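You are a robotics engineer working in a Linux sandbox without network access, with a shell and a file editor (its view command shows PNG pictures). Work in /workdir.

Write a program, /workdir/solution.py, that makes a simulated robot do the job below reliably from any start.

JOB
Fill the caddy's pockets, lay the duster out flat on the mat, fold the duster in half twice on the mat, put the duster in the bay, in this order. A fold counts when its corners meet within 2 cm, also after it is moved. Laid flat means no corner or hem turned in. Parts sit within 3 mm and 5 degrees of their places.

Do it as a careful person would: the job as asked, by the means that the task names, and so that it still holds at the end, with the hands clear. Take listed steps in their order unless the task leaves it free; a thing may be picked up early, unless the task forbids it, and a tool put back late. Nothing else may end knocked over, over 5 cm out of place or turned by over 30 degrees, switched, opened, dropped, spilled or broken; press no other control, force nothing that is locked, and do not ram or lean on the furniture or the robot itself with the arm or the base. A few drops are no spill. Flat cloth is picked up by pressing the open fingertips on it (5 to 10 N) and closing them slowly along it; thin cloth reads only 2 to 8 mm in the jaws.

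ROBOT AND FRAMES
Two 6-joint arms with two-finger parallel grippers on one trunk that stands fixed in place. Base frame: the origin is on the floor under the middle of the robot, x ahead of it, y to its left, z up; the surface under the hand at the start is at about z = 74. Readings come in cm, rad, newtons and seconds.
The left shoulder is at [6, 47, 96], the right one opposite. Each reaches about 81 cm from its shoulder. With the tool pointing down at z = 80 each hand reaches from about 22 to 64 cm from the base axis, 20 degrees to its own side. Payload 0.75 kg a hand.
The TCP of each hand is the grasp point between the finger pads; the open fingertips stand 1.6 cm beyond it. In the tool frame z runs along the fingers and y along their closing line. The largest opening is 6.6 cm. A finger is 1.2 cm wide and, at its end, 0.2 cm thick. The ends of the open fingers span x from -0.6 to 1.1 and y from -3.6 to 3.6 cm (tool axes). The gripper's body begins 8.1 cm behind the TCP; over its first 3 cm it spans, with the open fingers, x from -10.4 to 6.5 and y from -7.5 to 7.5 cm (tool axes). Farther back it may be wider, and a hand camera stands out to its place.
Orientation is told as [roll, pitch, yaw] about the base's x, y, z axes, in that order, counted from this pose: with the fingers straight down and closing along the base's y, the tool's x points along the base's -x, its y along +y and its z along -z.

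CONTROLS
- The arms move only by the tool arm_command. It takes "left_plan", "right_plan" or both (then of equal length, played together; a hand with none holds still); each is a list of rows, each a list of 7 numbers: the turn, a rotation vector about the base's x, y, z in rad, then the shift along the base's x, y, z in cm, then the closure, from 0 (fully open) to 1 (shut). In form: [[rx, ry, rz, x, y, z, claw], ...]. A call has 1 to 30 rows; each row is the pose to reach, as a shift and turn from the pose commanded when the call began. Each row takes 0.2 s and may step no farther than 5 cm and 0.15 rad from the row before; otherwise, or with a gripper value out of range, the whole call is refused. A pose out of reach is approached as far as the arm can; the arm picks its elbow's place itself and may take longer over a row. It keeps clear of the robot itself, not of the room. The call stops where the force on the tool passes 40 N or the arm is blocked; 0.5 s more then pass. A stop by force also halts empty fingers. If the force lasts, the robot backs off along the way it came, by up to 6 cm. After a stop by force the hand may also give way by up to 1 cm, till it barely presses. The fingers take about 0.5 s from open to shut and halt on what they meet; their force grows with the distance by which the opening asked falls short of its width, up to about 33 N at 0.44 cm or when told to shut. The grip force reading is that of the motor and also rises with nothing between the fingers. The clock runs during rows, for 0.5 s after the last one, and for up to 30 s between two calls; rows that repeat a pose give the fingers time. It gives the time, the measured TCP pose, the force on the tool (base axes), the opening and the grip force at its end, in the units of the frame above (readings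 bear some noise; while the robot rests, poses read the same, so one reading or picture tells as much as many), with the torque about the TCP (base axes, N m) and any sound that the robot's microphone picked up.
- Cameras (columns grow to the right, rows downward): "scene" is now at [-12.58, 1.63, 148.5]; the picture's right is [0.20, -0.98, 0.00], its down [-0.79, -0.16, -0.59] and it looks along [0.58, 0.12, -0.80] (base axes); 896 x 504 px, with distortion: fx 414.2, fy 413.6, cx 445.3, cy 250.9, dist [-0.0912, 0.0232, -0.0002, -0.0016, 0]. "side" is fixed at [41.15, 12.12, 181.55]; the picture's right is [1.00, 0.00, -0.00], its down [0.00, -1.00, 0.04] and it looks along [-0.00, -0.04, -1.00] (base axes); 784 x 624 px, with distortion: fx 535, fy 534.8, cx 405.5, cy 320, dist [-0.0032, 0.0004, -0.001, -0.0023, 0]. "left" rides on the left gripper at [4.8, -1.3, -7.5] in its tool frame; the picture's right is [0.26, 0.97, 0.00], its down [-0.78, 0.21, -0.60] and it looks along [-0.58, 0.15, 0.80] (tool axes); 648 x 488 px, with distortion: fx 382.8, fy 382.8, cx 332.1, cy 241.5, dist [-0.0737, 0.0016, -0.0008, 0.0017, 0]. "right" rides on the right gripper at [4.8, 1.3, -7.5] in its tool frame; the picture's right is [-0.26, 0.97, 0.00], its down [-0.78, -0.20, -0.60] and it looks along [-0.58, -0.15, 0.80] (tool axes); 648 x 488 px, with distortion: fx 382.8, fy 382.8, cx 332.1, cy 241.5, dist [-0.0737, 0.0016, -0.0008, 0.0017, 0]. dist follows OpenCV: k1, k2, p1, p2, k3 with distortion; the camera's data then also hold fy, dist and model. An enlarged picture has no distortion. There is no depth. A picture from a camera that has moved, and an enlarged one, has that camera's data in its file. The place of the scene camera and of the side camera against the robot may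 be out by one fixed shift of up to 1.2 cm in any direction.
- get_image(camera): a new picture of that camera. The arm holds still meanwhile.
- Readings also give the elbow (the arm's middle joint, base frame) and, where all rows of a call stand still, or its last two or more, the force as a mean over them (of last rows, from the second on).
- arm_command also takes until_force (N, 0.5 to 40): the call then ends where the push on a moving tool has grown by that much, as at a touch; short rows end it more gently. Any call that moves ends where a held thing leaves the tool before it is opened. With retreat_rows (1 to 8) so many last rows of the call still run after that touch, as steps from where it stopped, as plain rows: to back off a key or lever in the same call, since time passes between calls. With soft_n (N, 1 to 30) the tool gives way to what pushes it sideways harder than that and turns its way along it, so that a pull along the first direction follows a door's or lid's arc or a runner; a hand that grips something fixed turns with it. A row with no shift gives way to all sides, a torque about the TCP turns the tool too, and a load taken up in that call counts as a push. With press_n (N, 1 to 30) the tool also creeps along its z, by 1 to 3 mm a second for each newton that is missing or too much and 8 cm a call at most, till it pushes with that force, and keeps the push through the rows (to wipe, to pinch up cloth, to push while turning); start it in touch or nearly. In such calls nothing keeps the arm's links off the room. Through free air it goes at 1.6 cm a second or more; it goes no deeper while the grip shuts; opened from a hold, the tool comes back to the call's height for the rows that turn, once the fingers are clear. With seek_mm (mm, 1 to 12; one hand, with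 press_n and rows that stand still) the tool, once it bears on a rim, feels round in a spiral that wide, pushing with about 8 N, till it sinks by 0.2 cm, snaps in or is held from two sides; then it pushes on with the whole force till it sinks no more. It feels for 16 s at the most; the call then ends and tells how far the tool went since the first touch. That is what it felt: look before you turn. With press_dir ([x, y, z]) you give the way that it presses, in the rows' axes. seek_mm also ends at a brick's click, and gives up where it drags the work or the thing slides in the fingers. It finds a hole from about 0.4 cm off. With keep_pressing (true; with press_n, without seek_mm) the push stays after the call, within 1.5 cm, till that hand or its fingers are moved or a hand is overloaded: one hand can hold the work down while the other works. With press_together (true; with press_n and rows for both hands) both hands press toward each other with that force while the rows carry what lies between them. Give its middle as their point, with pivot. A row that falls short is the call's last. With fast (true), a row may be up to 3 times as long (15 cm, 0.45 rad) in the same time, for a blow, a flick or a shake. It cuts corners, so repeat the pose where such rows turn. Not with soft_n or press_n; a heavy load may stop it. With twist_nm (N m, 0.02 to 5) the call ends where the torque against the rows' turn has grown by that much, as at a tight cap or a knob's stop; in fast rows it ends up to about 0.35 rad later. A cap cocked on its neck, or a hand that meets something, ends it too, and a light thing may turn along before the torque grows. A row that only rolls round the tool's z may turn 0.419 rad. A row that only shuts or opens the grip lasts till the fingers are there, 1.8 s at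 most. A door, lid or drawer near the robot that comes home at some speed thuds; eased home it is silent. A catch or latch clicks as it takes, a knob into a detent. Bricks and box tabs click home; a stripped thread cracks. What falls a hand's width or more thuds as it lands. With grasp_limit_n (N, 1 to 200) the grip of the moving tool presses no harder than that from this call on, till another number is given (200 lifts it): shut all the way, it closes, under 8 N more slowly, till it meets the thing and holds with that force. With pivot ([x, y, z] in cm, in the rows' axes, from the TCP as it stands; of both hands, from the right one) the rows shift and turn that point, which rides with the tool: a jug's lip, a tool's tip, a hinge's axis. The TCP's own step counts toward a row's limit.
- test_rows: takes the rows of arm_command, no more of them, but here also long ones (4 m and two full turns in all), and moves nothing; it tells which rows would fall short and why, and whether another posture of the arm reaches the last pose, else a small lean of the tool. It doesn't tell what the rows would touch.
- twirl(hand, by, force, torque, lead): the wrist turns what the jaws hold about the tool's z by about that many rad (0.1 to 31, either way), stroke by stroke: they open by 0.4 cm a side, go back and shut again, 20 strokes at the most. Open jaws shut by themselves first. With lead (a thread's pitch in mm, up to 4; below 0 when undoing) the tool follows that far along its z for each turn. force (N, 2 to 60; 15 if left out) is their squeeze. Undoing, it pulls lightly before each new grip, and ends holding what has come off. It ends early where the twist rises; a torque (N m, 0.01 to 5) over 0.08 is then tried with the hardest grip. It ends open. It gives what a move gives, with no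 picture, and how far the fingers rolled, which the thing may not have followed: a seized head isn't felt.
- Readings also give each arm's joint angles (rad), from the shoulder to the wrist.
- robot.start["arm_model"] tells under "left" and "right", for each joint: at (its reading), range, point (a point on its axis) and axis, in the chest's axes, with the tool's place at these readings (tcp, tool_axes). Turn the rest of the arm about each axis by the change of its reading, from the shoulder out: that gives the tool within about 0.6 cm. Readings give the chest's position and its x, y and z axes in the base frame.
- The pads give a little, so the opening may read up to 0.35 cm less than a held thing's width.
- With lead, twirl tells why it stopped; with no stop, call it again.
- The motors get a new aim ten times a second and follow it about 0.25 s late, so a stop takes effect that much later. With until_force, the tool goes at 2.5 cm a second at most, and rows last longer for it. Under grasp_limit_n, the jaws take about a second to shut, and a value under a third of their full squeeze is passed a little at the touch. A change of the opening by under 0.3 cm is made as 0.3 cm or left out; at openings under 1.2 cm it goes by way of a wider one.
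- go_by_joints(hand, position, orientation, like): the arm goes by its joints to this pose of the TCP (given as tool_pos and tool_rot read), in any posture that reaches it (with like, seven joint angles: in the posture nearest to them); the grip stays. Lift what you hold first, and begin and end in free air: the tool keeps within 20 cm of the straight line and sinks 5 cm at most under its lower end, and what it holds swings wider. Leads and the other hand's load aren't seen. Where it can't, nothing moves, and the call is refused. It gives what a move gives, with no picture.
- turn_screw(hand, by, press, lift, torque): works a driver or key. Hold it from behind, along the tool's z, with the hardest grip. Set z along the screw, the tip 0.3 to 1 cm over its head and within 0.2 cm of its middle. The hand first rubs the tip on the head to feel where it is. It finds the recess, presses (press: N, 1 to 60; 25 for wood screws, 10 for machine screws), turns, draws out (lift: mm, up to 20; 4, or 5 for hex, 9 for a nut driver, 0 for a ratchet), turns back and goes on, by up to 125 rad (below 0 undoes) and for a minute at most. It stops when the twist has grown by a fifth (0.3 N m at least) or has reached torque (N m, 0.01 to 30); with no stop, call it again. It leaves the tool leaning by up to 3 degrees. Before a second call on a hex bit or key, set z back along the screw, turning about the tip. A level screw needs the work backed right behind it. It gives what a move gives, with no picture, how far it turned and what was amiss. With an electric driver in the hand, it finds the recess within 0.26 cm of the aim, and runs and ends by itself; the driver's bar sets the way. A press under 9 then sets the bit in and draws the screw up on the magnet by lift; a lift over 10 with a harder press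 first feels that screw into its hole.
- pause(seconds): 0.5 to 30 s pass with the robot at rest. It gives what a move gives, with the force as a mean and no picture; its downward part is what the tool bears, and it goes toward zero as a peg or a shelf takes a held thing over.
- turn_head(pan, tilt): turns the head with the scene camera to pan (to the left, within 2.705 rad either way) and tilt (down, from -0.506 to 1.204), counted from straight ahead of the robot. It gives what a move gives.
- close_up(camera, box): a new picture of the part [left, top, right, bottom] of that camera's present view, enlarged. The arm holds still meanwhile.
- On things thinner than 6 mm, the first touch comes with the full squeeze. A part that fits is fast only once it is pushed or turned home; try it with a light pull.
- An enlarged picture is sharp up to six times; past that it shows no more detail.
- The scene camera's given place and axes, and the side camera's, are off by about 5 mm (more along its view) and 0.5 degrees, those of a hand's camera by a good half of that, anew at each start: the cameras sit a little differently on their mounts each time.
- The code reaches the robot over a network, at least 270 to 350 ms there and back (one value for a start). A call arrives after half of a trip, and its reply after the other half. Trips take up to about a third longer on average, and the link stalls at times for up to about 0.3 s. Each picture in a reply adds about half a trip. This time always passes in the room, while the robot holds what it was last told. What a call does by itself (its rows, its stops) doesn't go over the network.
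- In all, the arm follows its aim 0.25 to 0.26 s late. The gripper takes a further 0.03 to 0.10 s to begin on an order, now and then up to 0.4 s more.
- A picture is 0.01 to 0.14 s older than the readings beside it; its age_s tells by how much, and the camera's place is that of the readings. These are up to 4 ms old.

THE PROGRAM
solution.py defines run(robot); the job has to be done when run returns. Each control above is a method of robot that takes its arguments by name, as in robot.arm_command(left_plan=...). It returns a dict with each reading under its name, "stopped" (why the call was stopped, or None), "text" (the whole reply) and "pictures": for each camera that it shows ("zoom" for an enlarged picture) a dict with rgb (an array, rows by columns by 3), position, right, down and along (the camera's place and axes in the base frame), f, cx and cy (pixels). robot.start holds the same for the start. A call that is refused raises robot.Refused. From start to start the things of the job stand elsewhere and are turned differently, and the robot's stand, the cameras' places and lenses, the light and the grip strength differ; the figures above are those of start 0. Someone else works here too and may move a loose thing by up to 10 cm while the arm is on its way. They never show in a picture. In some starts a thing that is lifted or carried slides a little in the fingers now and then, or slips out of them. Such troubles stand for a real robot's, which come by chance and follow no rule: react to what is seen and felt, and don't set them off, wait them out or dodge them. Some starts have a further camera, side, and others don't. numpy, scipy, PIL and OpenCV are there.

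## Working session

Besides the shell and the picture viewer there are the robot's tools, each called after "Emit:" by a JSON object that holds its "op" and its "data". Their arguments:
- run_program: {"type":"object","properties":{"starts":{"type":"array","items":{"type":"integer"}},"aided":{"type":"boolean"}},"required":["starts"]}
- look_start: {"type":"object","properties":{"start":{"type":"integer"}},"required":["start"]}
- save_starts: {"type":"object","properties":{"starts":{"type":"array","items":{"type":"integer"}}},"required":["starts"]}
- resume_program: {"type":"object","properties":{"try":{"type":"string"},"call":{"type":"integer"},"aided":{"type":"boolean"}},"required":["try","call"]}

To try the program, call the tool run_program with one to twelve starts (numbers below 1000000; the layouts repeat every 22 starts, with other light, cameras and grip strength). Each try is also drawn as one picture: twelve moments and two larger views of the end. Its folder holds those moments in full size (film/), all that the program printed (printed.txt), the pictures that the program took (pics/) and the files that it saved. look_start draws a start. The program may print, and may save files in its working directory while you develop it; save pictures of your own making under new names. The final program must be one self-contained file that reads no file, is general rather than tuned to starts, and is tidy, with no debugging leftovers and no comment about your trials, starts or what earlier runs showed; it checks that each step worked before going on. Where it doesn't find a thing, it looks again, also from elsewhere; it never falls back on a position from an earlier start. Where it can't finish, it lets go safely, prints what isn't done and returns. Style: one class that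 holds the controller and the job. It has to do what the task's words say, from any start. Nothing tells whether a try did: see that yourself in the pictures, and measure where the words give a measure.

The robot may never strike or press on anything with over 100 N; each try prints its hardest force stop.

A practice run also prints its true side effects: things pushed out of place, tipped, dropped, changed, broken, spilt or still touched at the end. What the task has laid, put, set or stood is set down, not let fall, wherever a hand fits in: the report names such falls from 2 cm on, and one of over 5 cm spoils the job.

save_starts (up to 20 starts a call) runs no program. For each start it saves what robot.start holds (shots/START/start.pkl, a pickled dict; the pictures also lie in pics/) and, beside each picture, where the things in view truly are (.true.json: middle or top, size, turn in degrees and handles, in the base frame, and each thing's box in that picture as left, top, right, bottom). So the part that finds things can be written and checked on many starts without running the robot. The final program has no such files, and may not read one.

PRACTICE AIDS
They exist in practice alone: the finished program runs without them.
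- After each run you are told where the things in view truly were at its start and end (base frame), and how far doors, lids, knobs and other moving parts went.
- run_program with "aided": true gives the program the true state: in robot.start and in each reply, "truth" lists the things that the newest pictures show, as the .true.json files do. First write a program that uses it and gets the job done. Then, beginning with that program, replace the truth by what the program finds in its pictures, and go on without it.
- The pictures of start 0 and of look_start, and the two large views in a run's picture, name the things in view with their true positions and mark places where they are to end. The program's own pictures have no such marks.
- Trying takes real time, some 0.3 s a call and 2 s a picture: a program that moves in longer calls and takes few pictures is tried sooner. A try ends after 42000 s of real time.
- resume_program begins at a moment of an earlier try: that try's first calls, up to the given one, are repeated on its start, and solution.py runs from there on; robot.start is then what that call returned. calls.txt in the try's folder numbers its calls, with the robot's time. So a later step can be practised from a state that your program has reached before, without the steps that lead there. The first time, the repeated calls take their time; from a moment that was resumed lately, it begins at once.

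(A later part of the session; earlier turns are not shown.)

```bash
cd /workdir; cat src/b_cloth.py src/d_ctrl.py
```

```text
# ---------------------------------------------------------------- the duster

CLOTH = 29.3
OUTLINE_STEP = 0.25
CORNER_WEIGHTS = [4.0, 0.8, -0.9, -3.0, -2.0, 1.9, -3.2]


def yellowness(view):
    red, green, blue = np.moveaxis(colours(view).smooth, -1, 0)
    return (np.minimum(red, green) - blue - 1.5 * np.maximum(0.68 * red - green, 0)) / (red + green + blue + 25)


def find_duster(view, mat):
    """The largest yellow patch on the bench, as an even, counter-clockwise outline on the table."""
    score = yellowness(view)
    bench = np.zeros(score.shape, np.uint8)
    rim = np.linspace(square(mat.centre, [25, 62]), np.roll(square(mat.centre, [25, 62]), -1, 0), 12, axis=1)
    cv2.fillPoly(bench, [project(view, at_height(rim.reshape(-1, 2), 1.0)).astype(np.int32)], 1)
    labels, count = ndimage.label((score > 0.16) & (bench > 0))
    if not count:
        return None
    patch = labels == np.bincount(labels[labels > 0]).argmax()
    mask = ndimage.binary_dilation(patch, iterations=4) & (score > 0.45 * np.median(score[patch]))
    pixels = max(cv2.findContours(mask.astype(np.uint8), cv2.RETR_EXTERNAL, cv2.CHAIN_APPROX_NONE)[0], key=len)[:, 0]
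    spots = ndimage.gaussian_filter1d(on_level(view, pixels, 0.2)[:, :2], 1.5, axis=0, mode="wrap")
    area = cv2.contourArea(spots.astype(np.float32), True)
    if abs(area) < 60:
        return None
    spots = np.vstack([spots, spots[:1]])[::int(np.sign(area))]
    run = np.r_[0, np.cumsum(norm(np.diff(spots, axis=0)))]
    outline = np.stack([np.interp(np.arange(0, run[-1], OUTLINE_STEP), run, row) for row in spots.T], -1)
    moments = cv2.moments(outline.astype(np.float32))
    return Bag(outline=outline, area=abs(area), view=view, whole=bool(in_picture(view, pixels).all()),
               centre=np.array([moments["m10"], moments["m01"]]) / moments["m00"])


def depth_in(outline, points):
    """How far plane points lie inside an outline; below zero outside."""
    flat = np.reshape(points, (-1, 2))
    distances = cdist(flat, outline)
    nearest = distances.argmin(1)
    inward = across(np.roll(outline, -2, 0) - np.roll(outline, 2, 0))[nearest]
    return (distances.min(1) * np.sign(np.sum((flat - outline[nearest]) * inward, -1))).reshape(np.shape(points)[:-1])


def bends(outline, reach):
    """How far the outline turns left at each point, between chords of this length."""
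    steps = int(round(reach / OUTLINE_STEP))
    before, after = outline - np.roll(outline, steps, 0), np.roll(outline, -steps, 0) - outline
    return np.arctan2(np.sum(across(before) * after, -1), np.sum(before * after, -1))


def bulge(outline, first, last):
    """How far the outline strays from its chord between two of its points."""
    run = np.roll(outline, -first, 0)[:(last - first) % len(outline) + 1]
    return float(np.abs((run - run[0]) @ across(unit(run[-1] - run[0]))).max())


def cloth_near(duster, spot, radius, step):
    """Pixels of the cloth round a spot, clear of its outline."""
    offsets = np.mgrid[-radius:radius:step, -radius:radius:step].reshape(2, -1).T
    points = spot + offsets[norm(offsets) < radius]
    depth = depth_in(duster.outline, points)
    return project(duster.view, at_height(points[depth >= min(0.35, depth.max())], 0.2))


def outline_tips(duster, laid):
    """The points of the outline, each with the odds that it is one of the duster's own corners.

    A corner is crisp and evenly lit, and lies far from where the duster was last held. The end of
    a fold is blunt, has a grey sheen, or has an inner edge running into it.
    """
    outline, smooth = duster.outline, colours(duster.view).smooth
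    light = cv2.GaussianBlur(np.log(smooth[..., 0] + smooth[..., 1] + 10), (0, 0), 0.6)
    slope, yellow = np.hypot(*np.gradient(light)), yellowness(duster.view)
    whole = cloth_near(duster, duster.centre, 20, 0.7)
    plain_slope, plain_yellow = (np.median(sample(image, whole, 0)) for image in (slope, yellow))
    trailing = np.zeros(len(outline)) if laid is None else cdist(outline, np.linspace(*laid, 30)).min(1)
    fine, middle = bends(outline, 0.5), bends(outline, 2.0)
    sharp = bends(outline, 0.75) + middle
    tips = []
    for index in np.nonzero((sharp == ndimage.maximum_filter1d(sharp, 19, mode="wrap")) & (middle > 0.5))[0]:
        close, wide = (cloth_near(duster, outline[index], radius, 0.2) for radius in (2.0, 4.0))
        rough = np.ptp(np.percentile(sample(light, wide, 0), [3, 97]))
        signs = [min(fine[index], 1.3), min(middle[index], 1.6),
                 np.log(np.percentile(sample(slope, close, 0), 97) / plain_slope + 0.01),
                 1 - np.percentile(sample(yellow, close, 0), 5) / plain_yellow, rough,
                 trailing[index] / max(trailing.max(), 1), 1]
        tips.append(Bag(index=int(index), spot=outline[index], rough=rough, signs=signs,
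                        odds=float(1 / (1 + np.exp(-np.dot(CORNER_WEIGHTS, signs))))))
    return tips


def pair_merit(duster, a, b):
    """What a pass from two tips is worth: most when they are the ends of one hem."""
    length = norm(a.spot - b.spot)
    strays = min(bulge(duster.outline, a.index, b.index), bulge(duster.outline, b.index, a.index))
    hem = np.exp(-(strays / 2.0) ** 2) * min(length / 27, 1) ** 2 * (length < CLOTH + 2)
    both, neither = a.odds * b.odds, (1 - a.odds) * (1 - b.odds)
    return (both * (0.85 + 0.15 * hem if length < CLOTH + 2 else 0.55)
            + (1 - both - neither) * (0.3 + 0.4 * hem) + neither * 0.15)


def fit_rectangle(outline):
    """The rectangle that follows most of an outline, and how far the outline strays from it."""
    centre, size, angle = cv2.minAreaRect(outline.astype(np.float32))
    yaw = wrap(np.radians(angle), np.pi / 2)
    size = size if abs(wrap(np.radians(angle), np.pi)) <= np.pi / 4 else size[::-1]

    def outside(a):
        return (np.abs((outline - a[:2]) @ about_z(a[4])[:2, :2]) - a[2:4]).max(1)

    a = least_squares(outside, np.r_[centre, np.array(size) / 2, yaw], loss="soft_l1", f_scale=0.15).x
    ideal = square(a[:2], a[2:4], a[4])
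    corners = np.array([outline[(outline @ toward(a[4] + (k + 0.5) * np.pi / 2)).argmax()] for k in range(4)])
    return Bag(centre=a[:2], size=2 * a[2:4], yaw=a[4], corners=corners, blunt=norm(corners - ideal),
               stray=float(np.abs(outside(a)).max()))


def has_shape(shape, depth, width, within):
    """Whether a fitted rectangle is a whole one of about this size along x and along y."""
    return bool(np.abs(shape.size - [depth, width]).max() < within and shape.stray < within
                and shape.blunt.max() < 1.3 * within)


# ---------------------------------------------------------------- the job

class CaddyJob:
    """The controller of the two arms and the cameras, and the job that they do."""

    def __init__(self, robot):
        self.robot = robot
        self.state = robot.start
        chest = np.array(self.state["chest position"], float)
        self.arms = {hand: arm_shape(self.state["arm_model"][hand], chest, SIDE[hand]) for hand in SIDE}
        self.aim = {hand: self.reading(hand) for hand in SIDE}
        self.gap = {hand: self.state[hand + "_opening"] for hand in SIDE}
        self.frame = {name: view_of(picture) for name, picture in self.state["pictures"].items()}
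        self.scene_fix = (np.eye(3), np.zeros(3))
        self.shots = {hand: [] for hand in SIDE}
        self.mat = None
        self.laid = None

    # ------------------------------------------------------------ moving

    def call(self, control, **arguments):
        reply = getattr(self.robot, control)(**arguments)
        if "left_tool_pos" in reply:
            self.state = reply
        return reply

    def note(self, text):
        print(text)

    def reading(self, hand):
        return (np.array(self.state[hand + "_tool_pos"], float),
                Rotation.from_euler("xyz", self.state[hand + "_tool_rot"]).as_matrix() @ DOWNWARD)

    def pose(self, hand):
        """Where the tool really is."""
        return true_pose(self.arms[hand], *self.reading(hand))

    def goal(self, hand):
        """Where the tool is told to be; it trails this by friction and load."""
        return true_pose(self.arms[hand], *self.aim[hand])

    def opening(self, hand):
        return self.state[hand + "_opening"]

    def travel(self, paths, speed=18.0, rows=1, rest=0, **options):
        """Lead hands through waypoints (place, axes, gap); None keeps a value. True unless stopped."""
        route = [{hand: (*self.goal(hand), self.gap[hand]) for hand in paths}]
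        for points in zip(*paths.values()):
            ends = {hand: [old if new is None else new for old, new in zip(route[-1][hand], (*point, None, None, None))]
                    for hand, point in zip(paths, points)}
            route += rows_between(self.arms, route[-1], ends, speed * ROW_TIME, 0.13, rows)
        plan, last = [], {hand: (*self.aim[hand], self.gap[hand]) for hand in paths}
        for row in route[1:]:
            ends = {hand: (*motor_pose(self.arms[hand], place, axes), gap) for hand, (place, axes, gap) in row.items()}
            plan += rows_between(self.arms, last, ends, 4.9, 0.146, 1)
            last = ends
        plan += plan[-1:] * rest
        return all(self.play(plan[first:first + 30], options) for first in range(0, len(plan), 30))

    def play(self, rows, options):
        plans = {hand + "_plan": [] for hand in rows[0]}
        for row in rows:
            for hand, (place, axes, gap) in row.items():
                change = np.r_[turn_of(axes @ self.aim[hand][1].T), place - self.aim[hand][0]]
                plans[hand + "_plan"].append([*change.tolist(), float(np.clip(1 - gap / FULL_GAP, 0, 1))])
        reply = self.call("arm_command", **plans, **options)
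        stopped = reply["stopped"] or "out of reach" in reply["text"]
        for hand, (place, axes, gap) in rows[-1].items():
            self.aim[hand] = self.reading(hand) if stopped else (place, axes)
            self.gap[hand] = gap
        return not stopped

    def move(self, hand, place=None, axes=None, gap=None, **options):
        return self.travel({hand: [(place, axes, gap)]}, **options)

    def shift(self, hand, offset, **options):
        return self.move(hand, self.goal(hand)[0] + offset, **options)

    def settle(self, hand, place, axes, within=0.1, tries=4):
        """Make up for friction and sag till the tool is at the pose."""
        for _ in range(tries):
            now, goal = self.pose(hand), self.goal(hand)
            if norm(place - now[0]) < within and norm(turn_of(axes @ now[1].T)) < within / 6:
                return
            self.move(hand, goal[0] + place - now[0], axes @ now[1].T @ goal[1], rest=1)

    def leaning(self, hand, place, yaw=None, least=0.0, spare=1.2):
        """The most upright tool with this yaw (or facing outward) that reaches the place, or None."""
        arm = self.arms[hand]
        yaw = heading(place - arm.shoulder) if yaw is None else yaw
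        for lean in np.arange(least, 1.45, 0.03):
            if reaches(arm, place, tool_axes(yaw, lean), spare):
                return tool_axes(yaw, lean)
        return None

    def park(self, *hands):
        """Take hands up and out of the scene camera's view of the table."""
        paths = {}
        for hand in hands:
            place, axes = self.goal(hand)
            home = self.arms[hand].shoulder + [24.0, 6.0 * SIDE[hand], 6.0]
            above = np.r_[place[:2], max(place[2], TABLE + 15)]
            paths[hand] = [(above, axes), (home, tool_axes(0.0), FULL_GAP)]
        self.travel(paths, speed=22)

    # ------------------------------------------------------------ looking

    def grab(self, camera, box=None):
        if box is None:
            self.frame[camera] = view_of(self.call("get_image", camera=camera)["pictures"][camera])
            return self.frame[camera]
        return view_of(self.call("close_up", camera=camera, box=box)["pictures"]["zoom"])

    def levelled(self, view):
        rotation, shift = self.scene_fix
        return posed(view, view.place + shift, rotation @ view.axes)

    def scene(self, points=None):
        """A picture of the scene camera: all of its view, or enlarged round these points."""
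        if points is None:
            return self.levelled(self.grab("scene"))
        whole = self.levelled(self.frame["scene"])
        pixels = project(whole, points).reshape(-1, 2)
        size = np.array(whole.rgb.shape[1::-1])
        low = np.clip(pixels.min(0), 0, size - 40)
        high = np.clip(pixels.max(0), low + 39, size)
        return self.levelled(self.grab("scene", [int(value) for value in np.r_[low, high]]))

    def shoot(self, hand):
        return Bag(view=self.grab(hand), reading=self.reading(hand))

    def glance(self, hand):
        return hand_view(self.arms[hand], self.shoot(hand))

    # ------------------------------------------------------------ calibrating

    def find_table(self):
        """Face the mat and level the scene camera on it."""
        for pan, tilt in ((-0.1, 0.9), (0.4, 0.8), (-0.6, 0.8), (0.0, 0.6)):
            self.call("turn_head", pan=pan, tilt=tilt)
            self.call("pause", seconds=0.5)
            self.mat = find_mat(self.scene())
            if self.mat is None:
                continue
            view = self.scene(at_height(square(self.mat.centre, 22), 0.0))
            found = align_to_mat(view, self.mat, at_height(self.mat.centre, 0.0), True)
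            if found:
                self.scene_fix = (found[0].axes @ view.axes.T, found[0].place - view.place)
                return True
        return False

    def mat_viewpoints(self, hand, count):
        """Poses, as unlike one another as can be, from which the hand's camera sees the mat."""
        arm, rng, poses = self.arms[hand], np.random.default_rng(0), []
        for _ in range(4000):
            place = at_height(self.mat.centre + rng.uniform([-22, -40], [12, 40]), rng.uniform(17, 27))
            axes = tool_axes(heading(place - arm.shoulder) + rng.uniform(-1.3, 1.3), rng.uniform(-0.3, 0.7))
            sight = axes @ [-0.45, 0, 0.89]
            spot = place[:2] - sight[:2] * (place[2] - TABLE + 3) / sight[2]
            if (np.abs(spot - self.mat.centre).max() < 14 and place[0] > 27 and place[1] * SIDE[hand] > -14
                    and reaches(arm, place, axes, 1.5)):
                poses.append((place, axes))
        angles = np.array([inverse(arm, *pose) for pose in poses]) * [2, 1, 1, 1, 1, 0.6]
        chosen = [int(norm(angles - np.median(angles, 0)).argmin())]
        while len(chosen) < count:
            chosen.append(int(norm(angles[:, None] - angles[chosen]).min(1).argmax()))
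        order = chosen[:1]
        while len(order) < count:
            order.append(min(set(chosen) - set(order), key=lambda k: norm(angles[k] - angles[order[-1]])))
        return [poses[k] for k in order]

    def refit_arm(self, hand):
        """Find the joint offsets, base shift and camera mount that explain all pictures of the mat."""
        arm, shots = self.arms[hand], self.shots[hand]
        doubt = np.repeat([0.04, 0.04, 0.9, 0.3, 0.006], 3)

        def residuals(errors):
            parts = [errors / doubt]
            for shot in shots:
                view = hand_view(arm, shot, errors)
                parts += [turn_of(view.axes @ shot.true.axes.T) / 0.0015, (view.place - shot.true.place) / 0.06]
            return np.concatenate(parts)

        fit = least_squares(residuals, arm.errors, loss="soft_l1", f_scale=2.0, x_scale=doubt)
        arm.errors = fit.x
        return float(np.median(np.abs(fit.fun[15:])))

    def calibrate(self, hand):
        arm = self.arms[hand]
        for place, axes in self.mat_viewpoints(hand, 8):
            self.move(hand, place, axes, FULL_GAP, speed=22, rest=3)
            shot = self.shoot(hand)
            found = align_to_mat(hand_view(arm, shot), self.mat, self.pose(hand)[0], len(self.shots[hand]) < 3)
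            if found:
                shot.true = found[0]
                self.shots[hand].append(shot)
                spread = self.refit_arm(hand)
        return len(self.shots[hand]) >= 5 and spread < 1.5
```

```bash
cd /workdir; cat src/f_duster.py
```

```text
    # ------------------------------------------------------------ handling cloth

    def tip(self, hand):
        place, axes = self.pose(hand)
        return place + tip_offset(axes)

    def is_clear(self, place, axes, gap):
        """Whether the gripper keeps off the table, the robot's deck and the back of the bench."""
        points = body(place, axes, gap)
        x, height = points[:, 0], points[:, 2] - TABLE
        return not (np.any(height[16:] < 0.7) or np.any((x < 20.3) & (height < 10.5))
                    or np.any((x > self.mat.centre[0] + 22 + 0.3 * height) & (height < 28)))

    def stance(self, hand, spot, yaw, lean=0.0, gap=4.5):
        """A pose with level fingertips at the spot, leaning as near to the given angle as can be."""
        for tried in sorted(np.arange(-0.5, 0.78, 0.06), key=lambda angle: abs(angle - lean)):
            pose = tip_pose(spot, tool_axes(yaw, tried))
            if reaches(self.arms[hand], *pose) and self.is_clear(*pose, gap):
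                return pose
        return None

    def reaching(self, hand, spot, height, yaw, lean=0.0):
        """A pose with the fingertips at the spot, tilted away from the shoulder as far as needed."""
        spot = at_height(spot, height)
        hinge = np.r_[-across(unit((spot - self.arms[hand].shoulder)[:2])), 0]
        for tilt in np.arange(0, 1.3, 0.03):
            pose = tip_pose(spot, turn(tilt * hinge) @ tool_axes(yaw, lean))
            if reaches(self.arms[hand], *pose):
                break
        return pose

    def carry(self, paths, speed=14.0, **options):
        """Lead the fingertips through waypoints (spot, height, yaw, lean)."""
        return self.travel({hand: [self.reaching(hand, *point) for point in path] for hand, path in paths.items()},
                           speed=speed, **options)

    def correct(self, poses, deeper=0.0):
        """Add what the tools lack of these poses to their command."""
        paths = {}
        for hand, (place, axes) in poses.items():
            now, goal = self.pose(hand), self.goal(hand)
            paths[hand] = [(goal[0] + place - now[0] - deeper * UP, axes @ now[1].T @ goal[1])]
        self.travel(paths, speed=6, rest=1)

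    def come_down(self, poses, gap, clear=8.0):
        """Bring open fingers over these poses, and gently down into them."""
        paths = {}
        for hand, (place, axes) in poses.items():
            start = self.goal(hand)[0]
            paths[hand] = [(np.r_[start[:2], max(start[2], place[2] + clear)],), (place + clear * UP, axes, gap),
                           (place + 1.5 * UP,)]
        self.travel(paths, rest=1)
        self.correct(poses, -0.6)
        self.correct(poses)

    def gather(self, hands, slide=np.zeros(3), **options):
        """Shut the fingers slowly along the cloth."""
        paths = {}
        for hand in hands:
            place, gap = self.goal(hand)[0], self.gap[hand]
            steps = [gap] * (4 if options else 1) + list(np.arange(gap - 0.65, 1.6, -0.65)) + [1.3, 0.55, 0.0]
            paths[hand] = [(place + slide * (1 - step / gap), None, step) for step in steps]
        self.travel(paths, **options)

    def holds_cloth(self, hand):
        return self.opening(hand) > 0.08

    def take_up(self, hands):
        """Raise a pinch a little, and grip anew where the fingers have jammed short of full force."""
        low = {hand: self.pose(hand)[0] for hand in hands}
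        self.travel({hand: [(self.goal(hand)[0] + 2.8 * UP,)] for hand in hands}, speed=8, rest=1)
        for hand in hands:
            self.aim[hand][0][2] = self.reading(hand)[0][2] + 0.7
        for _ in range(3):
            weak = [hand for hand in hands if self.holds_cloth(hand) and self.state[hand + "_grasp_force"] < 12]
            if not weak:
                break
            self.travel({hand: [(low[hand] + 0.3 * UP,), (), (None, None, 1.3), (None, None, 0.0), self.goal(hand)]
                         for hand in weak}, rest=1)

    def pinch(self, poses, gap=4.5, inward=None):
        """Press the open fingertips on the cloth and pinch it up. True if every hand has it.

        A hand that comes up empty tries again, a little nearer to the inward point if one is given.
        """
        empty = dict(poses)
        for _ in range(3):
            self.come_down(empty, gap)
            self.gather(empty, press_n=4, press_dir=[0, 0, -1])
            self.take_up(empty)
            empty = {hand: (place if inward is None else place + np.r_[1.2 * unit(inward - place[:2]), 0], axes)
                     for hand, (place, axes) in empty.items() if not self.holds_cloth(hand)}
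            if not empty:
                break
        return all(map(self.holds_cloth, poses))

    def smooth_out(self, hands, sweep):
        """Set a pinch down and open the fingers along the cloth, so that it lies flat again."""
        self.correct({hand: (self.pose(hand)[0] + (TABLE + 0.15 - self.tip(hand)[2]) * UP, self.pose(hand)[1])
                      for hand in hands}, 0.3)
        self.travel({hand: [(self.goal(hand)[0] + np.r_[sweep, 0], None, 4.5)] for hand in hands}, rows=4, rest=1)
        self.park(*hands)

    def let_go(self, hands, sweep=np.zeros(2)):
        """Open the fingers and draw them out of the cloth."""
        paths = {}
        for hand in hands:
            place = self.goal(hand)[0]
            paths[hand] = [(None, None, 2.2), (place + np.r_[sweep, 0.5], None, 3.2), (place + np.r_[1.3 * sweep, 7],)]
        self.travel(paths, speed=8)
        self.park(*hands)

    # ------------------------------------------------------------ opening the duster

    def see_duster(self):
        """The duster's outline from an enlarged picture, looking round for it if need be."""
        region = square(self.mat.centre + [0, 4], [23, 29])
        for _ in range(3):
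            duster = find_duster(self.scene(at_height(region, 0.0)), self.mat)
            if duster and duster.whole:
                return duster
            duster = find_duster(self.scene(), self.mat)
            if duster:
                region = square(duster.centre, 27)
        return duster

    def work_centre(self):
        """The place on the mat for the open duster that both arms reach best."""
        room = MAT_HALF - CLOTH / 2 - 1.5
        return np.clip([44.0, 0.0], self.mat.centre - room, self.mat.centre + room)

    def pinch_near(self, hand, duster, tip, yaw, lean, within):
        """The best pinch at an outline's tip with both fingertips well on the cloth, and its cost."""
        offsets = np.mgrid[-7:7.1:0.35, -7:7.1:0.35].reshape(2, -1).T
        middles = tip.spot + offsets[depth_in(duster.outline, tip.spot + offsets) > 1.2]
        parallax = np.clip(4 * tip.rough - 0.6, 0, 1.5) * unit(tip.spot - duster.view.place[:2])
        options = []
        for change in np.linspace(-within, within, 13):
            ends = square([0, 0], [1.05, 2.25], yaw + change)
            depth = depth_in(duster.outline, middles + np.vstack([ends, ends + parallax])[:, None]).min(0)
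            costs = norm(middles - tip.spot) + 6 * np.maximum(0.7 - depth, 0)
            if len(costs):
                options.append((costs.min() + 1.2 * abs(change), middles[costs.argmin()], yaw + change))
        for cost, middle, facing in sorted(options, key=lambda option: option[0]):
            pose = self.stance(hand, at_height(middle, 0.3), facing, lean)
            if pose:
                return Bag(pose=pose, cost=cost, yaw=facing)
        return None

    def pinch_pair(self, duster, tips):
        """Pinches for both hands at two tips of the outline, facing one another, or None."""
        line = np.pi / 2 + wrap(heading(tips[LEFT].spot - tips[RIGHT].spot) - np.pi / 2)
        if abs(line - np.pi / 2) > 1.9:
            return None
        for lean in (0.3, 0.7):
            grips = {hand: self.pinch_near(hand, duster, tips[hand], line - np.pi * (hand == LEFT), lean, 1.5)
                     for hand in SIDE}
            if not all(grips.values()):
                return None
            if cdist(*(body(*grip.pose, 4.5) for grip in grips.values())).min() > 3:
                return grips
        return None

    def best_pair(self, duster, tips):
        """The best two-handed pass that the arms can make, or None."""
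        pairs = [(pair_merit(duster, a, b), a, b) for a, b in permutations(tips, 2) if norm(a.spot - b.spot) > 14]
        best = None
        for merit, a, b in sorted(pairs, key=lambda pair: -pair[0])[:24]:
            grips = self.pinch_pair(duster, {LEFT: a, RIGHT: b}) if best is None or merit > best.merit else None
            if grips:
                merit -= 0.02 * sum(max(grip.cost - 3.5, 0) for grip in grips.values())
                if best is None or merit > best.merit:
                    best = Bag(merit=merit, grips=grips, way=np.sign((duster.centre - a.spot) @ across(a.spot - b.spot)))
        return best

    def best_single(self, duster, tips):
        """The tip that is most likely a corner, as a hand and its pinch."""
        for tip in sorted(tips, key=lambda tip: -tip.odds - 0.02 * norm(tip.spot - duster.centre)):
            for hand in SIDE:
                grip = self.pinch_near(hand, duster, tip, heading(tip.spot - self.arms[hand].shoulder[:2]), 0.0, 1.5)
                if grip:
                    return hand, grip
        return None

    def hold_apart(self, centre, width, height, line=np.pi / 2):
        """Waypoints for both hands at the ends of a level line."""
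        lean = float(np.interp(width, [12, 22], [0.75, 0.3]))
        return {hand: (np.asarray(centre) + SIDE[hand] * width / 2 * toward(line), height,
                       line - np.pi * (hand == LEFT), lean) for hand in SIDE}

    def carry_apart(self, lines, **options):
        lines = [self.hold_apart(*line) for line in lines]
        return self.carry({hand: [line[hand] for line in lines] for hand in SIDE}, **options)

    def hand_span(self):
        return float(norm(self.tip(LEFT) - self.tip(RIGHT)))

    def hang_between(self, centre, width, height, **options):
        """Lift what both hands hold, and swing it square to the robot."""
        left, right = self.tip(LEFT)[:2], self.tip(RIGHT)[:2]
        start, twist = (left + right) / 2, wrap(heading(left - right) - np.pi / 2)
        self.carry_apart([(start + part ** 2 * (centre - start), width, part * height,
                           np.pi / 2 + twist * (1 - part ** 2)) for part in np.linspace(0.25, 1, 4)], **options)

    def pull_taut(self, centre, width, height):
        """Draw the hands apart till the cloth holds them back."""
        while width < 42 and width - self.hand_span() < 1.7 and all(map(self.holds_cloth, SIDE)):
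            width += 2.0
            self.carry_apart([(centre, width, height)], rest=1)
        return self.hand_span() + 0.8

    def spread(self, duster, plan):
        """Hang the duster between two pinches and lay it down on the mat, moving along x."""
        if not self.pinch({hand: grip.pose for hand, grip in plan.grips.items()}, inward=duster.centre):
            self.smooth_out(SIDE, [0, 0])
            return
        centre, width, way = self.work_centre(), self.hand_span() + 0.8, np.array([plan.way, 0])
        self.hang_between(centre - 8 * way, width, 30.0)
        width = self.pull_taut(centre - 8 * way, width, 30.0)
        end = centre + (CLOTH / 2 - 4.8) * way
        self.carry_apart([(end - 29 * way, width, 30.0)], rest=3)
        self.carry_apart([(end - back * way, width, height) for back, height in ((26.5, 24.5), (2, 3.0), (0, 1.0))])
        self.smooth_out(SIDE, 2.6 * way)
        self.laid = [end + [0, side * width / 2] for side in (1, -1)]

    def trail(self, duster, hand, grip):
        """Hang the duster from one pinch, so that it untwists, and trail it across the mat."""
        if not self.pinch({hand: grip.pose}, inward=duster.centre):
            self.park(hand)
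            return
        start, end = self.work_centre() + {LEFT: [[-1, -14], [-6, 22]], RIGHT: [[13, 6], [-12, -12]]}[hand]
        yaw = heading(start - self.arms[hand].shoulder[:2])
        self.carry({hand: [(self.tip(hand), 15.0, grip.yaw), ((self.tip(hand)[:2] + start) / 2, 38.0, yaw),
                           (start, 40.0, yaw)]}, speed=16)
        self.carry({hand: [(start + part * (end - start), height, yaw)
                           for part, height in ((0.1, 32.0), (0.9, 4.5), (1.0, 1.5))]})
        self.smooth_out([hand], 1.5 * unit(end - start))
        self.laid = [end, end]

    def open_further(self, duster, afresh):
        """One pass toward a flat duster: between both hands, or, afresh, from one."""
        tips = outline_tips(duster, self.laid)
        plan = None if afresh else self.best_pair(duster, tips)
        single = None if plan else self.best_single(duster, tips)
        if plan:
            self.spread(duster, plan)
        elif single:
            self.trail(duster, *single)

    # ------------------------------------------------------------ folding

    def is_on_mat(self, shape):
        return bool(np.abs((shape.corners - self.mat.centre) @ about_z(self.mat.yaw)[:2, :2]).max() < MAT_HALF)

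    def first_fold_pinches(self, shape):
        """Pinches at both ends of the flat duster's middle line, or None if it doesn't lie right."""
        if not (has_shape(shape, CLOTH, CLOTH, 1.0) and self.is_on_mat(shape) and abs(shape.yaw) < 0.35):
            return None
        far_left, near_left, near_right, far_right = shape.corners
        ends = {}
        for hand, far, near in ((LEFT, far_left, near_left), (RIGHT, far_right, near_right)):
            slack = np.clip(CLOTH - 0.2 - norm(far - near), 0, 1) * np.sign(self.laid[0][0] - shape.centre[0])
            ends[hand] = (far + near) / 2 + (0.2 + slack / 2) * unit(far - near)
        line = heading(ends[LEFT] - ends[RIGHT])
        poses = {hand: self.stance(hand, at_height(ends[hand] - 2.2 * SIDE[hand] * toward(line), 0.3),
                                   line - np.pi * (hand == LEFT), 0.3) for hand in SIDE}
        return poses if all(poses.values()) else None

    def fold_lengthwise(self, poses):
        """Hang the duster from its middle line and lay it down with the crease toward the robot."""
        if not self.pinch(poses):
            self.smooth_out(SIDE, [0, 0])
            return
        width = self.hand_span() + 0.8
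        end = np.array([np.clip(42, *(self.mat.centre[0] + np.array([-8, 8]))) - 6.0, self.work_centre()[1]])
        self.hang_between(end + [16, 0], width, 16.0, speed=10, rest=3)
        self.carry_apart([(end + [back, 0], width, height) for back, height in ((12, 12.5), (2, 3.3), (0, 1.2))], speed=10)
        self.let_go(SIDE, np.array([-3.0, 0]))
        self.laid = [end + [0, side * width / 2] for side in (1, -1)]

    def fold_across(self, shape):
        """Fold the strip in half toward the caddy.

        A pinch takes only the upper layer, except at the crease. So a ridge is raised there first;
        it runs across both layers, and the fingers then close on it at the strip's middle.
        """
        hand = LEFT if shape.centre[1] > 3 else RIGHT
        out = toward(shape.yaw)
        middle = shape.centre + 0.4 * across(out)
        crease = self.stance(hand, at_height(middle - (shape.size[0] / 2 - 1.7) * out, 0.3), shape.yaw, gap=6.5)
        ridge = self.stance(hand, at_height(middle, 0.45), shape.yaw)
        if not (crease and ridge and self.pinch({hand: crease}, 6.5)):
            self.park(hand)
            return
        self.travel({hand: [(crease[0] + 4 * UP,), (crease[0] + 0.3 * UP,), (None, None, 2.0), (crease[0] + 6 * UP,)]}, speed=7)
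        self.come_down({hand: ridge}, 4.5, 5.0)
        self.gather([hand])
        self.take_up([hand])
        if self.opening(hand) < 0.34:
            self.smooth_out([hand], [0, 0])
            return
        end = np.array([middle[0], self.work_centre()[1] - 12])
        self.carry({hand: [(middle, 11.0, shape.yaw), (end + [0, 15], 16.0, 0.0)]}, speed=10, rest=3)
        self.carry({hand: [(end + [0, back], height, 0.0) for back, height in ((11, 12.5), (2, 3.8), (0, 1.5))]}, speed=10)
        self.let_go([hand], np.array([0, -3.0]))
        self.laid = [end + [side * CLOTH / 4, 0] for side in (1, -1)]
```

```bash
cd /workdir; cat dev/dbg.py dev/cl3.py dev/build.py dev/states.py dev/last.py; cat solution.py
```

```text
import sys,time,pickle,os
from job import *
np.set_printoptions(precision=2, suppress=True, linewidth=200)
cv2.setNumThreads(1)
class Dbg(CaddyJob):
    def __init__(s,robot):
        s.out=open('log.txt','w'); s.n=0; s.t0=time.time(); s.truth={}; s.log=[]; s.tag=None
        st=robot.start
        if 'arm_model' not in st:
            s.robot=robot; return
        s.keep(st); super().__init__(robot)
    def keep(s,r):
        for t in r.get('truth') or []: s.truth[t['name']]=t
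    def call(s,c,**k):
        r=super().call(c,**k); s.n+=1; s.keep(r)
        if r.get('stopped') and 'until_force' not in k: s.note('   STOPPED '+str(r['stopped']))
        if c in('get_image','close_up'):
            P=next(iter(r['pictures'].values()))
            s.log.append(dict(n=s.n,cam=k['camera'],tag=s.tag,pic={a:b for a,b in P.items() if a!='rgb'},read={a:b for a,b in s.state.items() if a not in('pictures','text','truth')},truth=dict(s.truth),fix=s.scene_fix,arms={h:Bag(**vars(a)) for h,a in s.arms.items()},mat=s.mat,gap=dict(s.gap)))
            pickle.dump(s.log,open('log.pkl','wb'))
        return r
    def note(s,*a): print(f"[{s.n}|p{len(s.log)}|t{s.state['t']:.0f}|r{time.time()-s.t0:.0f}]",*a,file=s.out,flush=True)
    def show(s,tag,*hs):
        s.note(tag,*(f"{h[0]}: p={s.pose(h)[0]} e={s.pose(h)[0]-s.goal(h)[0]} F={s.state[h+'_wrist_force']} o={s.opening(h)} g={s.state[h+'_grasp_force']}" for h in hs))
    def side(s,pts):
        w=s.frame['side']; px=project(w,pts).reshape(-1,2); size=np.array(w.rgb.shape[1::-1])
        lo=np.clip(px.min(0),0,size-40); hi=np.clip(px.max(0),lo+39,size)
        return s.grab('side',[int(v) for v in np.r_[lo,hi]])
    def save(s,name=None):
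        d={k:v for k,v in vars(s).items() if k not in('robot','out','log','shots')}
        pickle.dump(d,open(name or f'state{s.n}.pkl','wb')); s.note('saved state')
    def restore(s,name):
        st=s.robot.start; vars(s).update(pickle.load(open(name,'rb'))); s.t0=time.time(); s.shots={h:[] for h in SIDE}
    def off(s):
        "table frame minus true frame, at the mat"
        return np.r_[s.mat.centre-np.array(s.truth['mat']['top'][:2]),0]
    def to_table(s,P):
        P=np.array(P,float); m=np.array(s.truth['mat']['top']); return (P-m)@about_z(s.mat.yaw).T+at_height(s.mat.centre,0.)
    def dus(s,tag=''):
        d=s.truth['duster']; s.note('duster',tag,d['own_corners'],'open',d['lies_open'],'top',d['top_z']); return s.to_table(d['own_corners'])
def box(c,r,h=0.):
    return at_height(np.array(c)[:2]+r*np.array([[1,1],[1,-1],[-1,1],[-1,-1.]]),h)
def loadlog(run):
    import glob
    run=sorted(glob.glob(f'/workdir/runs/{run}' if 'start' in run else f'/workdir/runs/{run}*'))[0]
    log=pickle.load(open(run+'/log.pkl','rb')); fs=[f for f in sorted(glob.glob(run+'/pics/*.png'),key=lambda f:int(os.path.basename(f).split('_')[0])) if not os.path.basename(f).startswith('000')]
    for e,f in zip(log,fs): e['file']=f
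    return log
def getview(e):
    v=view_of({**e['pic'],'rgb':cv2.imread(e['file'])[:,:,::-1].copy()}); h=e['cam']
    if h=='scene': return posed(v,v.place+e['fix'][1],e['fix'][0]@v.axes)
    if h=='side': return v
    return hand_view(e['arms'][h],Bag(view=v,reading=getread(e,h)))
def getread(e,h): return np.array(e['read'][h+'_tool_pos']),Rotation.from_euler('xyz',e['read'][h+'_tool_rot']).as_matrix()@DOWNWARD
def getpose(e,h): return true_pose(e['arms'][h],*getread(e,h))
def totable(e,P):
    m=np.array(e['truth']['mat']['top']); return (np.array(P,float)-m)@about_z(e['mat'].yaw).T+at_height(e['mat'].centre,0.)
L,R_=LEFT,RIGHT
def start_no(): 
    import re
    return int(re.search(r'start(\d+)',os.getcwd()).group(1))
def setup(j):
    f=f'/workdir/cache/{start_no()}.pkl'; os.makedirs('/workdir/cache',exist_ok=True)
    j.park(L,R_)
    if os.path.exists(f):
        j.mat,j.scene_fix,errs,j.frame['scene']=pickle.load(open(f,'rb')); j.call('turn_head',pan=-0.1,tilt=0.9)
        for h in SIDE: j.arms[h].errors=errs[h]
    else:
        assert j.find_table()
        for h in (R_,L):
            j.tag='cal'; ok=j.calibrate(h); a=j.arms[h].errors
            j.note(h,ok,len(j.shots[h]),'%.2f'%j.refit_arm(h),np.degrees(a[:6]),a[6:12],np.degrees(a[12:])); j.park(h)
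        j.frame['scene'].maps.clear()
        pickle.dump((j.mat,j.scene_fix,{h:j.arms[h].errors for h in SIDE},j.frame['scene']),open(f,'wb'))
    j.tag=None
def guarded(cls,body):
    def run(robot):
        import traceback
        j=cls(robot)
        try: body(j)
        except Exception: traceback.print_exc(file=j.out); j.out.flush(); print('EXC')
    return run
from dbg import *
import job
class D3(Dbg):
    def play(s,rows,o):
        ok=super().play(rows,o)
        if 'short' in s.state['text']: s.note('   SHORT',' | '.join(l for l in s.state['text'].split('\n') if 'short' in l)[:300])
        return ok
    def take_up(s,hs):
        super().take_up(hs); s.note('  up',*[f"{h[0]} {s.tip(h)} o={s.opening(h)} g={s.state[h+'_grasp_force']}" for h in hs])
    def come_down(s,poses,*a):
        super().come_down(poses,*a)
        for h,(p,R) in poses.items(): s.plan.setdefault(h,p+tip_offset(R)); s.plan.setdefault(h+'y',R[:,1])
        s.dump()
        s.note('  at',*[f"{h[0]} e={s.pose(h)[0]-p} lean={np.degrees(np.arcsin(-R[2,0])):.0f} F={s.state[h+'_wrist_force'][2]}" for h,(p,R) in poses.items()])
    def smooth_out(s,hs,*a):
        s.note('  down',*[f"{h[0]} {s.tip(h)} o={s.opening(h)}" for h in hs]); super().smooth_out(hs,*a)
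    def pull_taut(s,*a):
        w=super().pull_taut(*a); s.note('  width %.1f'%w); return w
    def best_pair(s,*a):
        b=super().best_pair(*a); s.note('pair',b and (round(b.merit,2),b.way)); return b
    def see_duster(s):
        d=super().see_duster(); s.plan={}; s.log[-1]['plan']=s.plan; s.log[-1]['laid']=s.laid; s.log[-1]['tag']='duster'; s.dump()
        r=fit_rectangle(d.outline); t=s.truth.get('duster'); x=''
        if t:
            C=np.array(t['own_corners']); D=norm(C[:,None]-C[None]); x=f'true {t["lies_open"]} top {t["top_z"]-74:.1f} {[round(float(D[i,k]),1) for i,k in((0,1),(1,2),(2,3),(3,0),(0,2),(1,3))]}'
        s.note(f'LOOK {d.area/CLOTH**2:.2f} at',r.centre-s.mat.centre,r.size,'%.0f'%np.degrees(r.yaw),r.blunt,'%.2f'%r.stray,x); s.save(f's{s.n}.pkl'); return d
    def dump(s): pickle.dump(s.log,open('log.pkl','wb'))
    def save(s,name):
        for v in s.frame.values(): v.maps.clear()
        pickle.dump({k:v for k,v in vars(s).items() if k not in('robot','out','log','shots')},open(name,'wb'))
    def cloth_loop(s,n,folds=0):
        for k in range(n):
            d=s.see_duster(); r=fit_rectangle(d.outline)
            if folds==2 and r.size.max()<19: break
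            if folds>=1 and has_shape(r,CLOTH/2,CLOTH,1.5): s.note('FOLD2'); s.fold_across(r); folds=2; continue
            p=s.first_fold_pinches(r)
            if p: s.note('FOLD1'); s.fold_lengthwise(p); folds=1; continue
            folds=0; s.open_further(d,s.laid is None)
        else: s.see_duster()
import glob
src=''.join(open(f).read() for f in sorted(glob.glob('/workdir/src/[a-z]_*.py')))
open('/workdir/dev/job.py','w').write(src)
import sys,glob; sys.path.insert(0,'/workdir/dev')
from dbg import *
def tile(e,n=250,s=4.6,label=''):
    v=getview(e); d=find_duster(v,e['mat']); c=d.centre if d else e['mat'].centre; g=(np.arange(n)-n/2)/s
    P=np.stack(np.broadcast_arrays(c[0]-g[:,None],c[1]-g[None,:],74.2),-1)
    im=np.nan_to_num(sample(cv2.GaussianBlur(v.rgb,(0,0),1.),project(v,P))).astype(np.uint8)[:,:,::-1].copy()
    px=lambda q:(int(n/2-(q[1]-c[1])*s),int(n/2-(q[0]-c[0])*s))
    if 'duster' in e['truth']:
        for k,q in enumerate(totable(e,e['truth']['duster']['own_corners'])):
            p=px(on_level(v,project(v,np.array(q)),.2)); cv2.circle(im,p,2,(0,0,255),-1); cv2.putText(im,str(k),p,0,.4,(0,0,255),1)
    if d:
        for t in outline_tips(d,e.get('laid')): cv2.circle(im,px(t.spot),int(1+8*t.odds),(255,255,255),1)
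    pl=e.get('plan',{})
    for h,col in((L,(255,0,0)),(R_,(255,0,255))):
        if h in pl: cv2.line(im,px(pl[h]+2.25*pl[h+'y']),px(pl[h]-2.25*pl[h+'y']),col,2)
    cv2.putText(im,f"{label} n{e['n']} {d.area/858 if d else 0:.2f}",(3,14),0,.45,(0,0,0),3); cv2.putText(im,f"{label} n{e['n']} {d.area/858 if d else 0:.2f}",(3,14),0,.45,(255,255,255),1)
    return im
if __name__=='__main__':
    num=sys.argv[1] if sys.argv[1]!='last' else os.path.basename(sorted(glob.glob('/workdir/runs/*'))[-1])[:3]
    cols=int(sys.argv[2]); n=1680//cols; rows=[]; a=int(sys.argv[3]) if len(sys.argv)>3 else 0
    for run in sorted(glob.glob(f'/workdir/runs/{num}*')):
        run=os.path.basename(run); ims=[tile(e,n,n/50,run[9:]) for e in [e for e in loadlog(run) if e['tag']=='duster'][a:a+cols]]
        rows.append(np.hstack(ims+[np.zeros((n,n,3),np.uint8)]*(cols-len(ims))))
    cv2.imwrite('/workdir/v/s.png',np.vstack(rows))
import sys,glob,os; sys.path.insert(0,'/workdir/dev')
from sheet import sheet
import subprocess
run=sorted(glob.glob('/workdir/runs/*'))[-1]; n=int(sys.argv[1]); cols=int(sys.argv[2]) if len(sys.argv)>2 else 4
print(subprocess.getoutput(f'date; cut -c1-330 {run}/log.txt'))
fs=sorted(glob.glob(run+'/pics/*.png'),key=lambda f:int(os.path.basename(f).split('_')[0]))[-n:]
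sheet(fs,'/workdir/v/s.png',cols,1560//cols)
import sys; sys.path.insert(0,'/workdir/dev')
from cl3 import *
def body(j):
    setup(j); j.cloth_loop(8)
run=guarded(D3,body)
```

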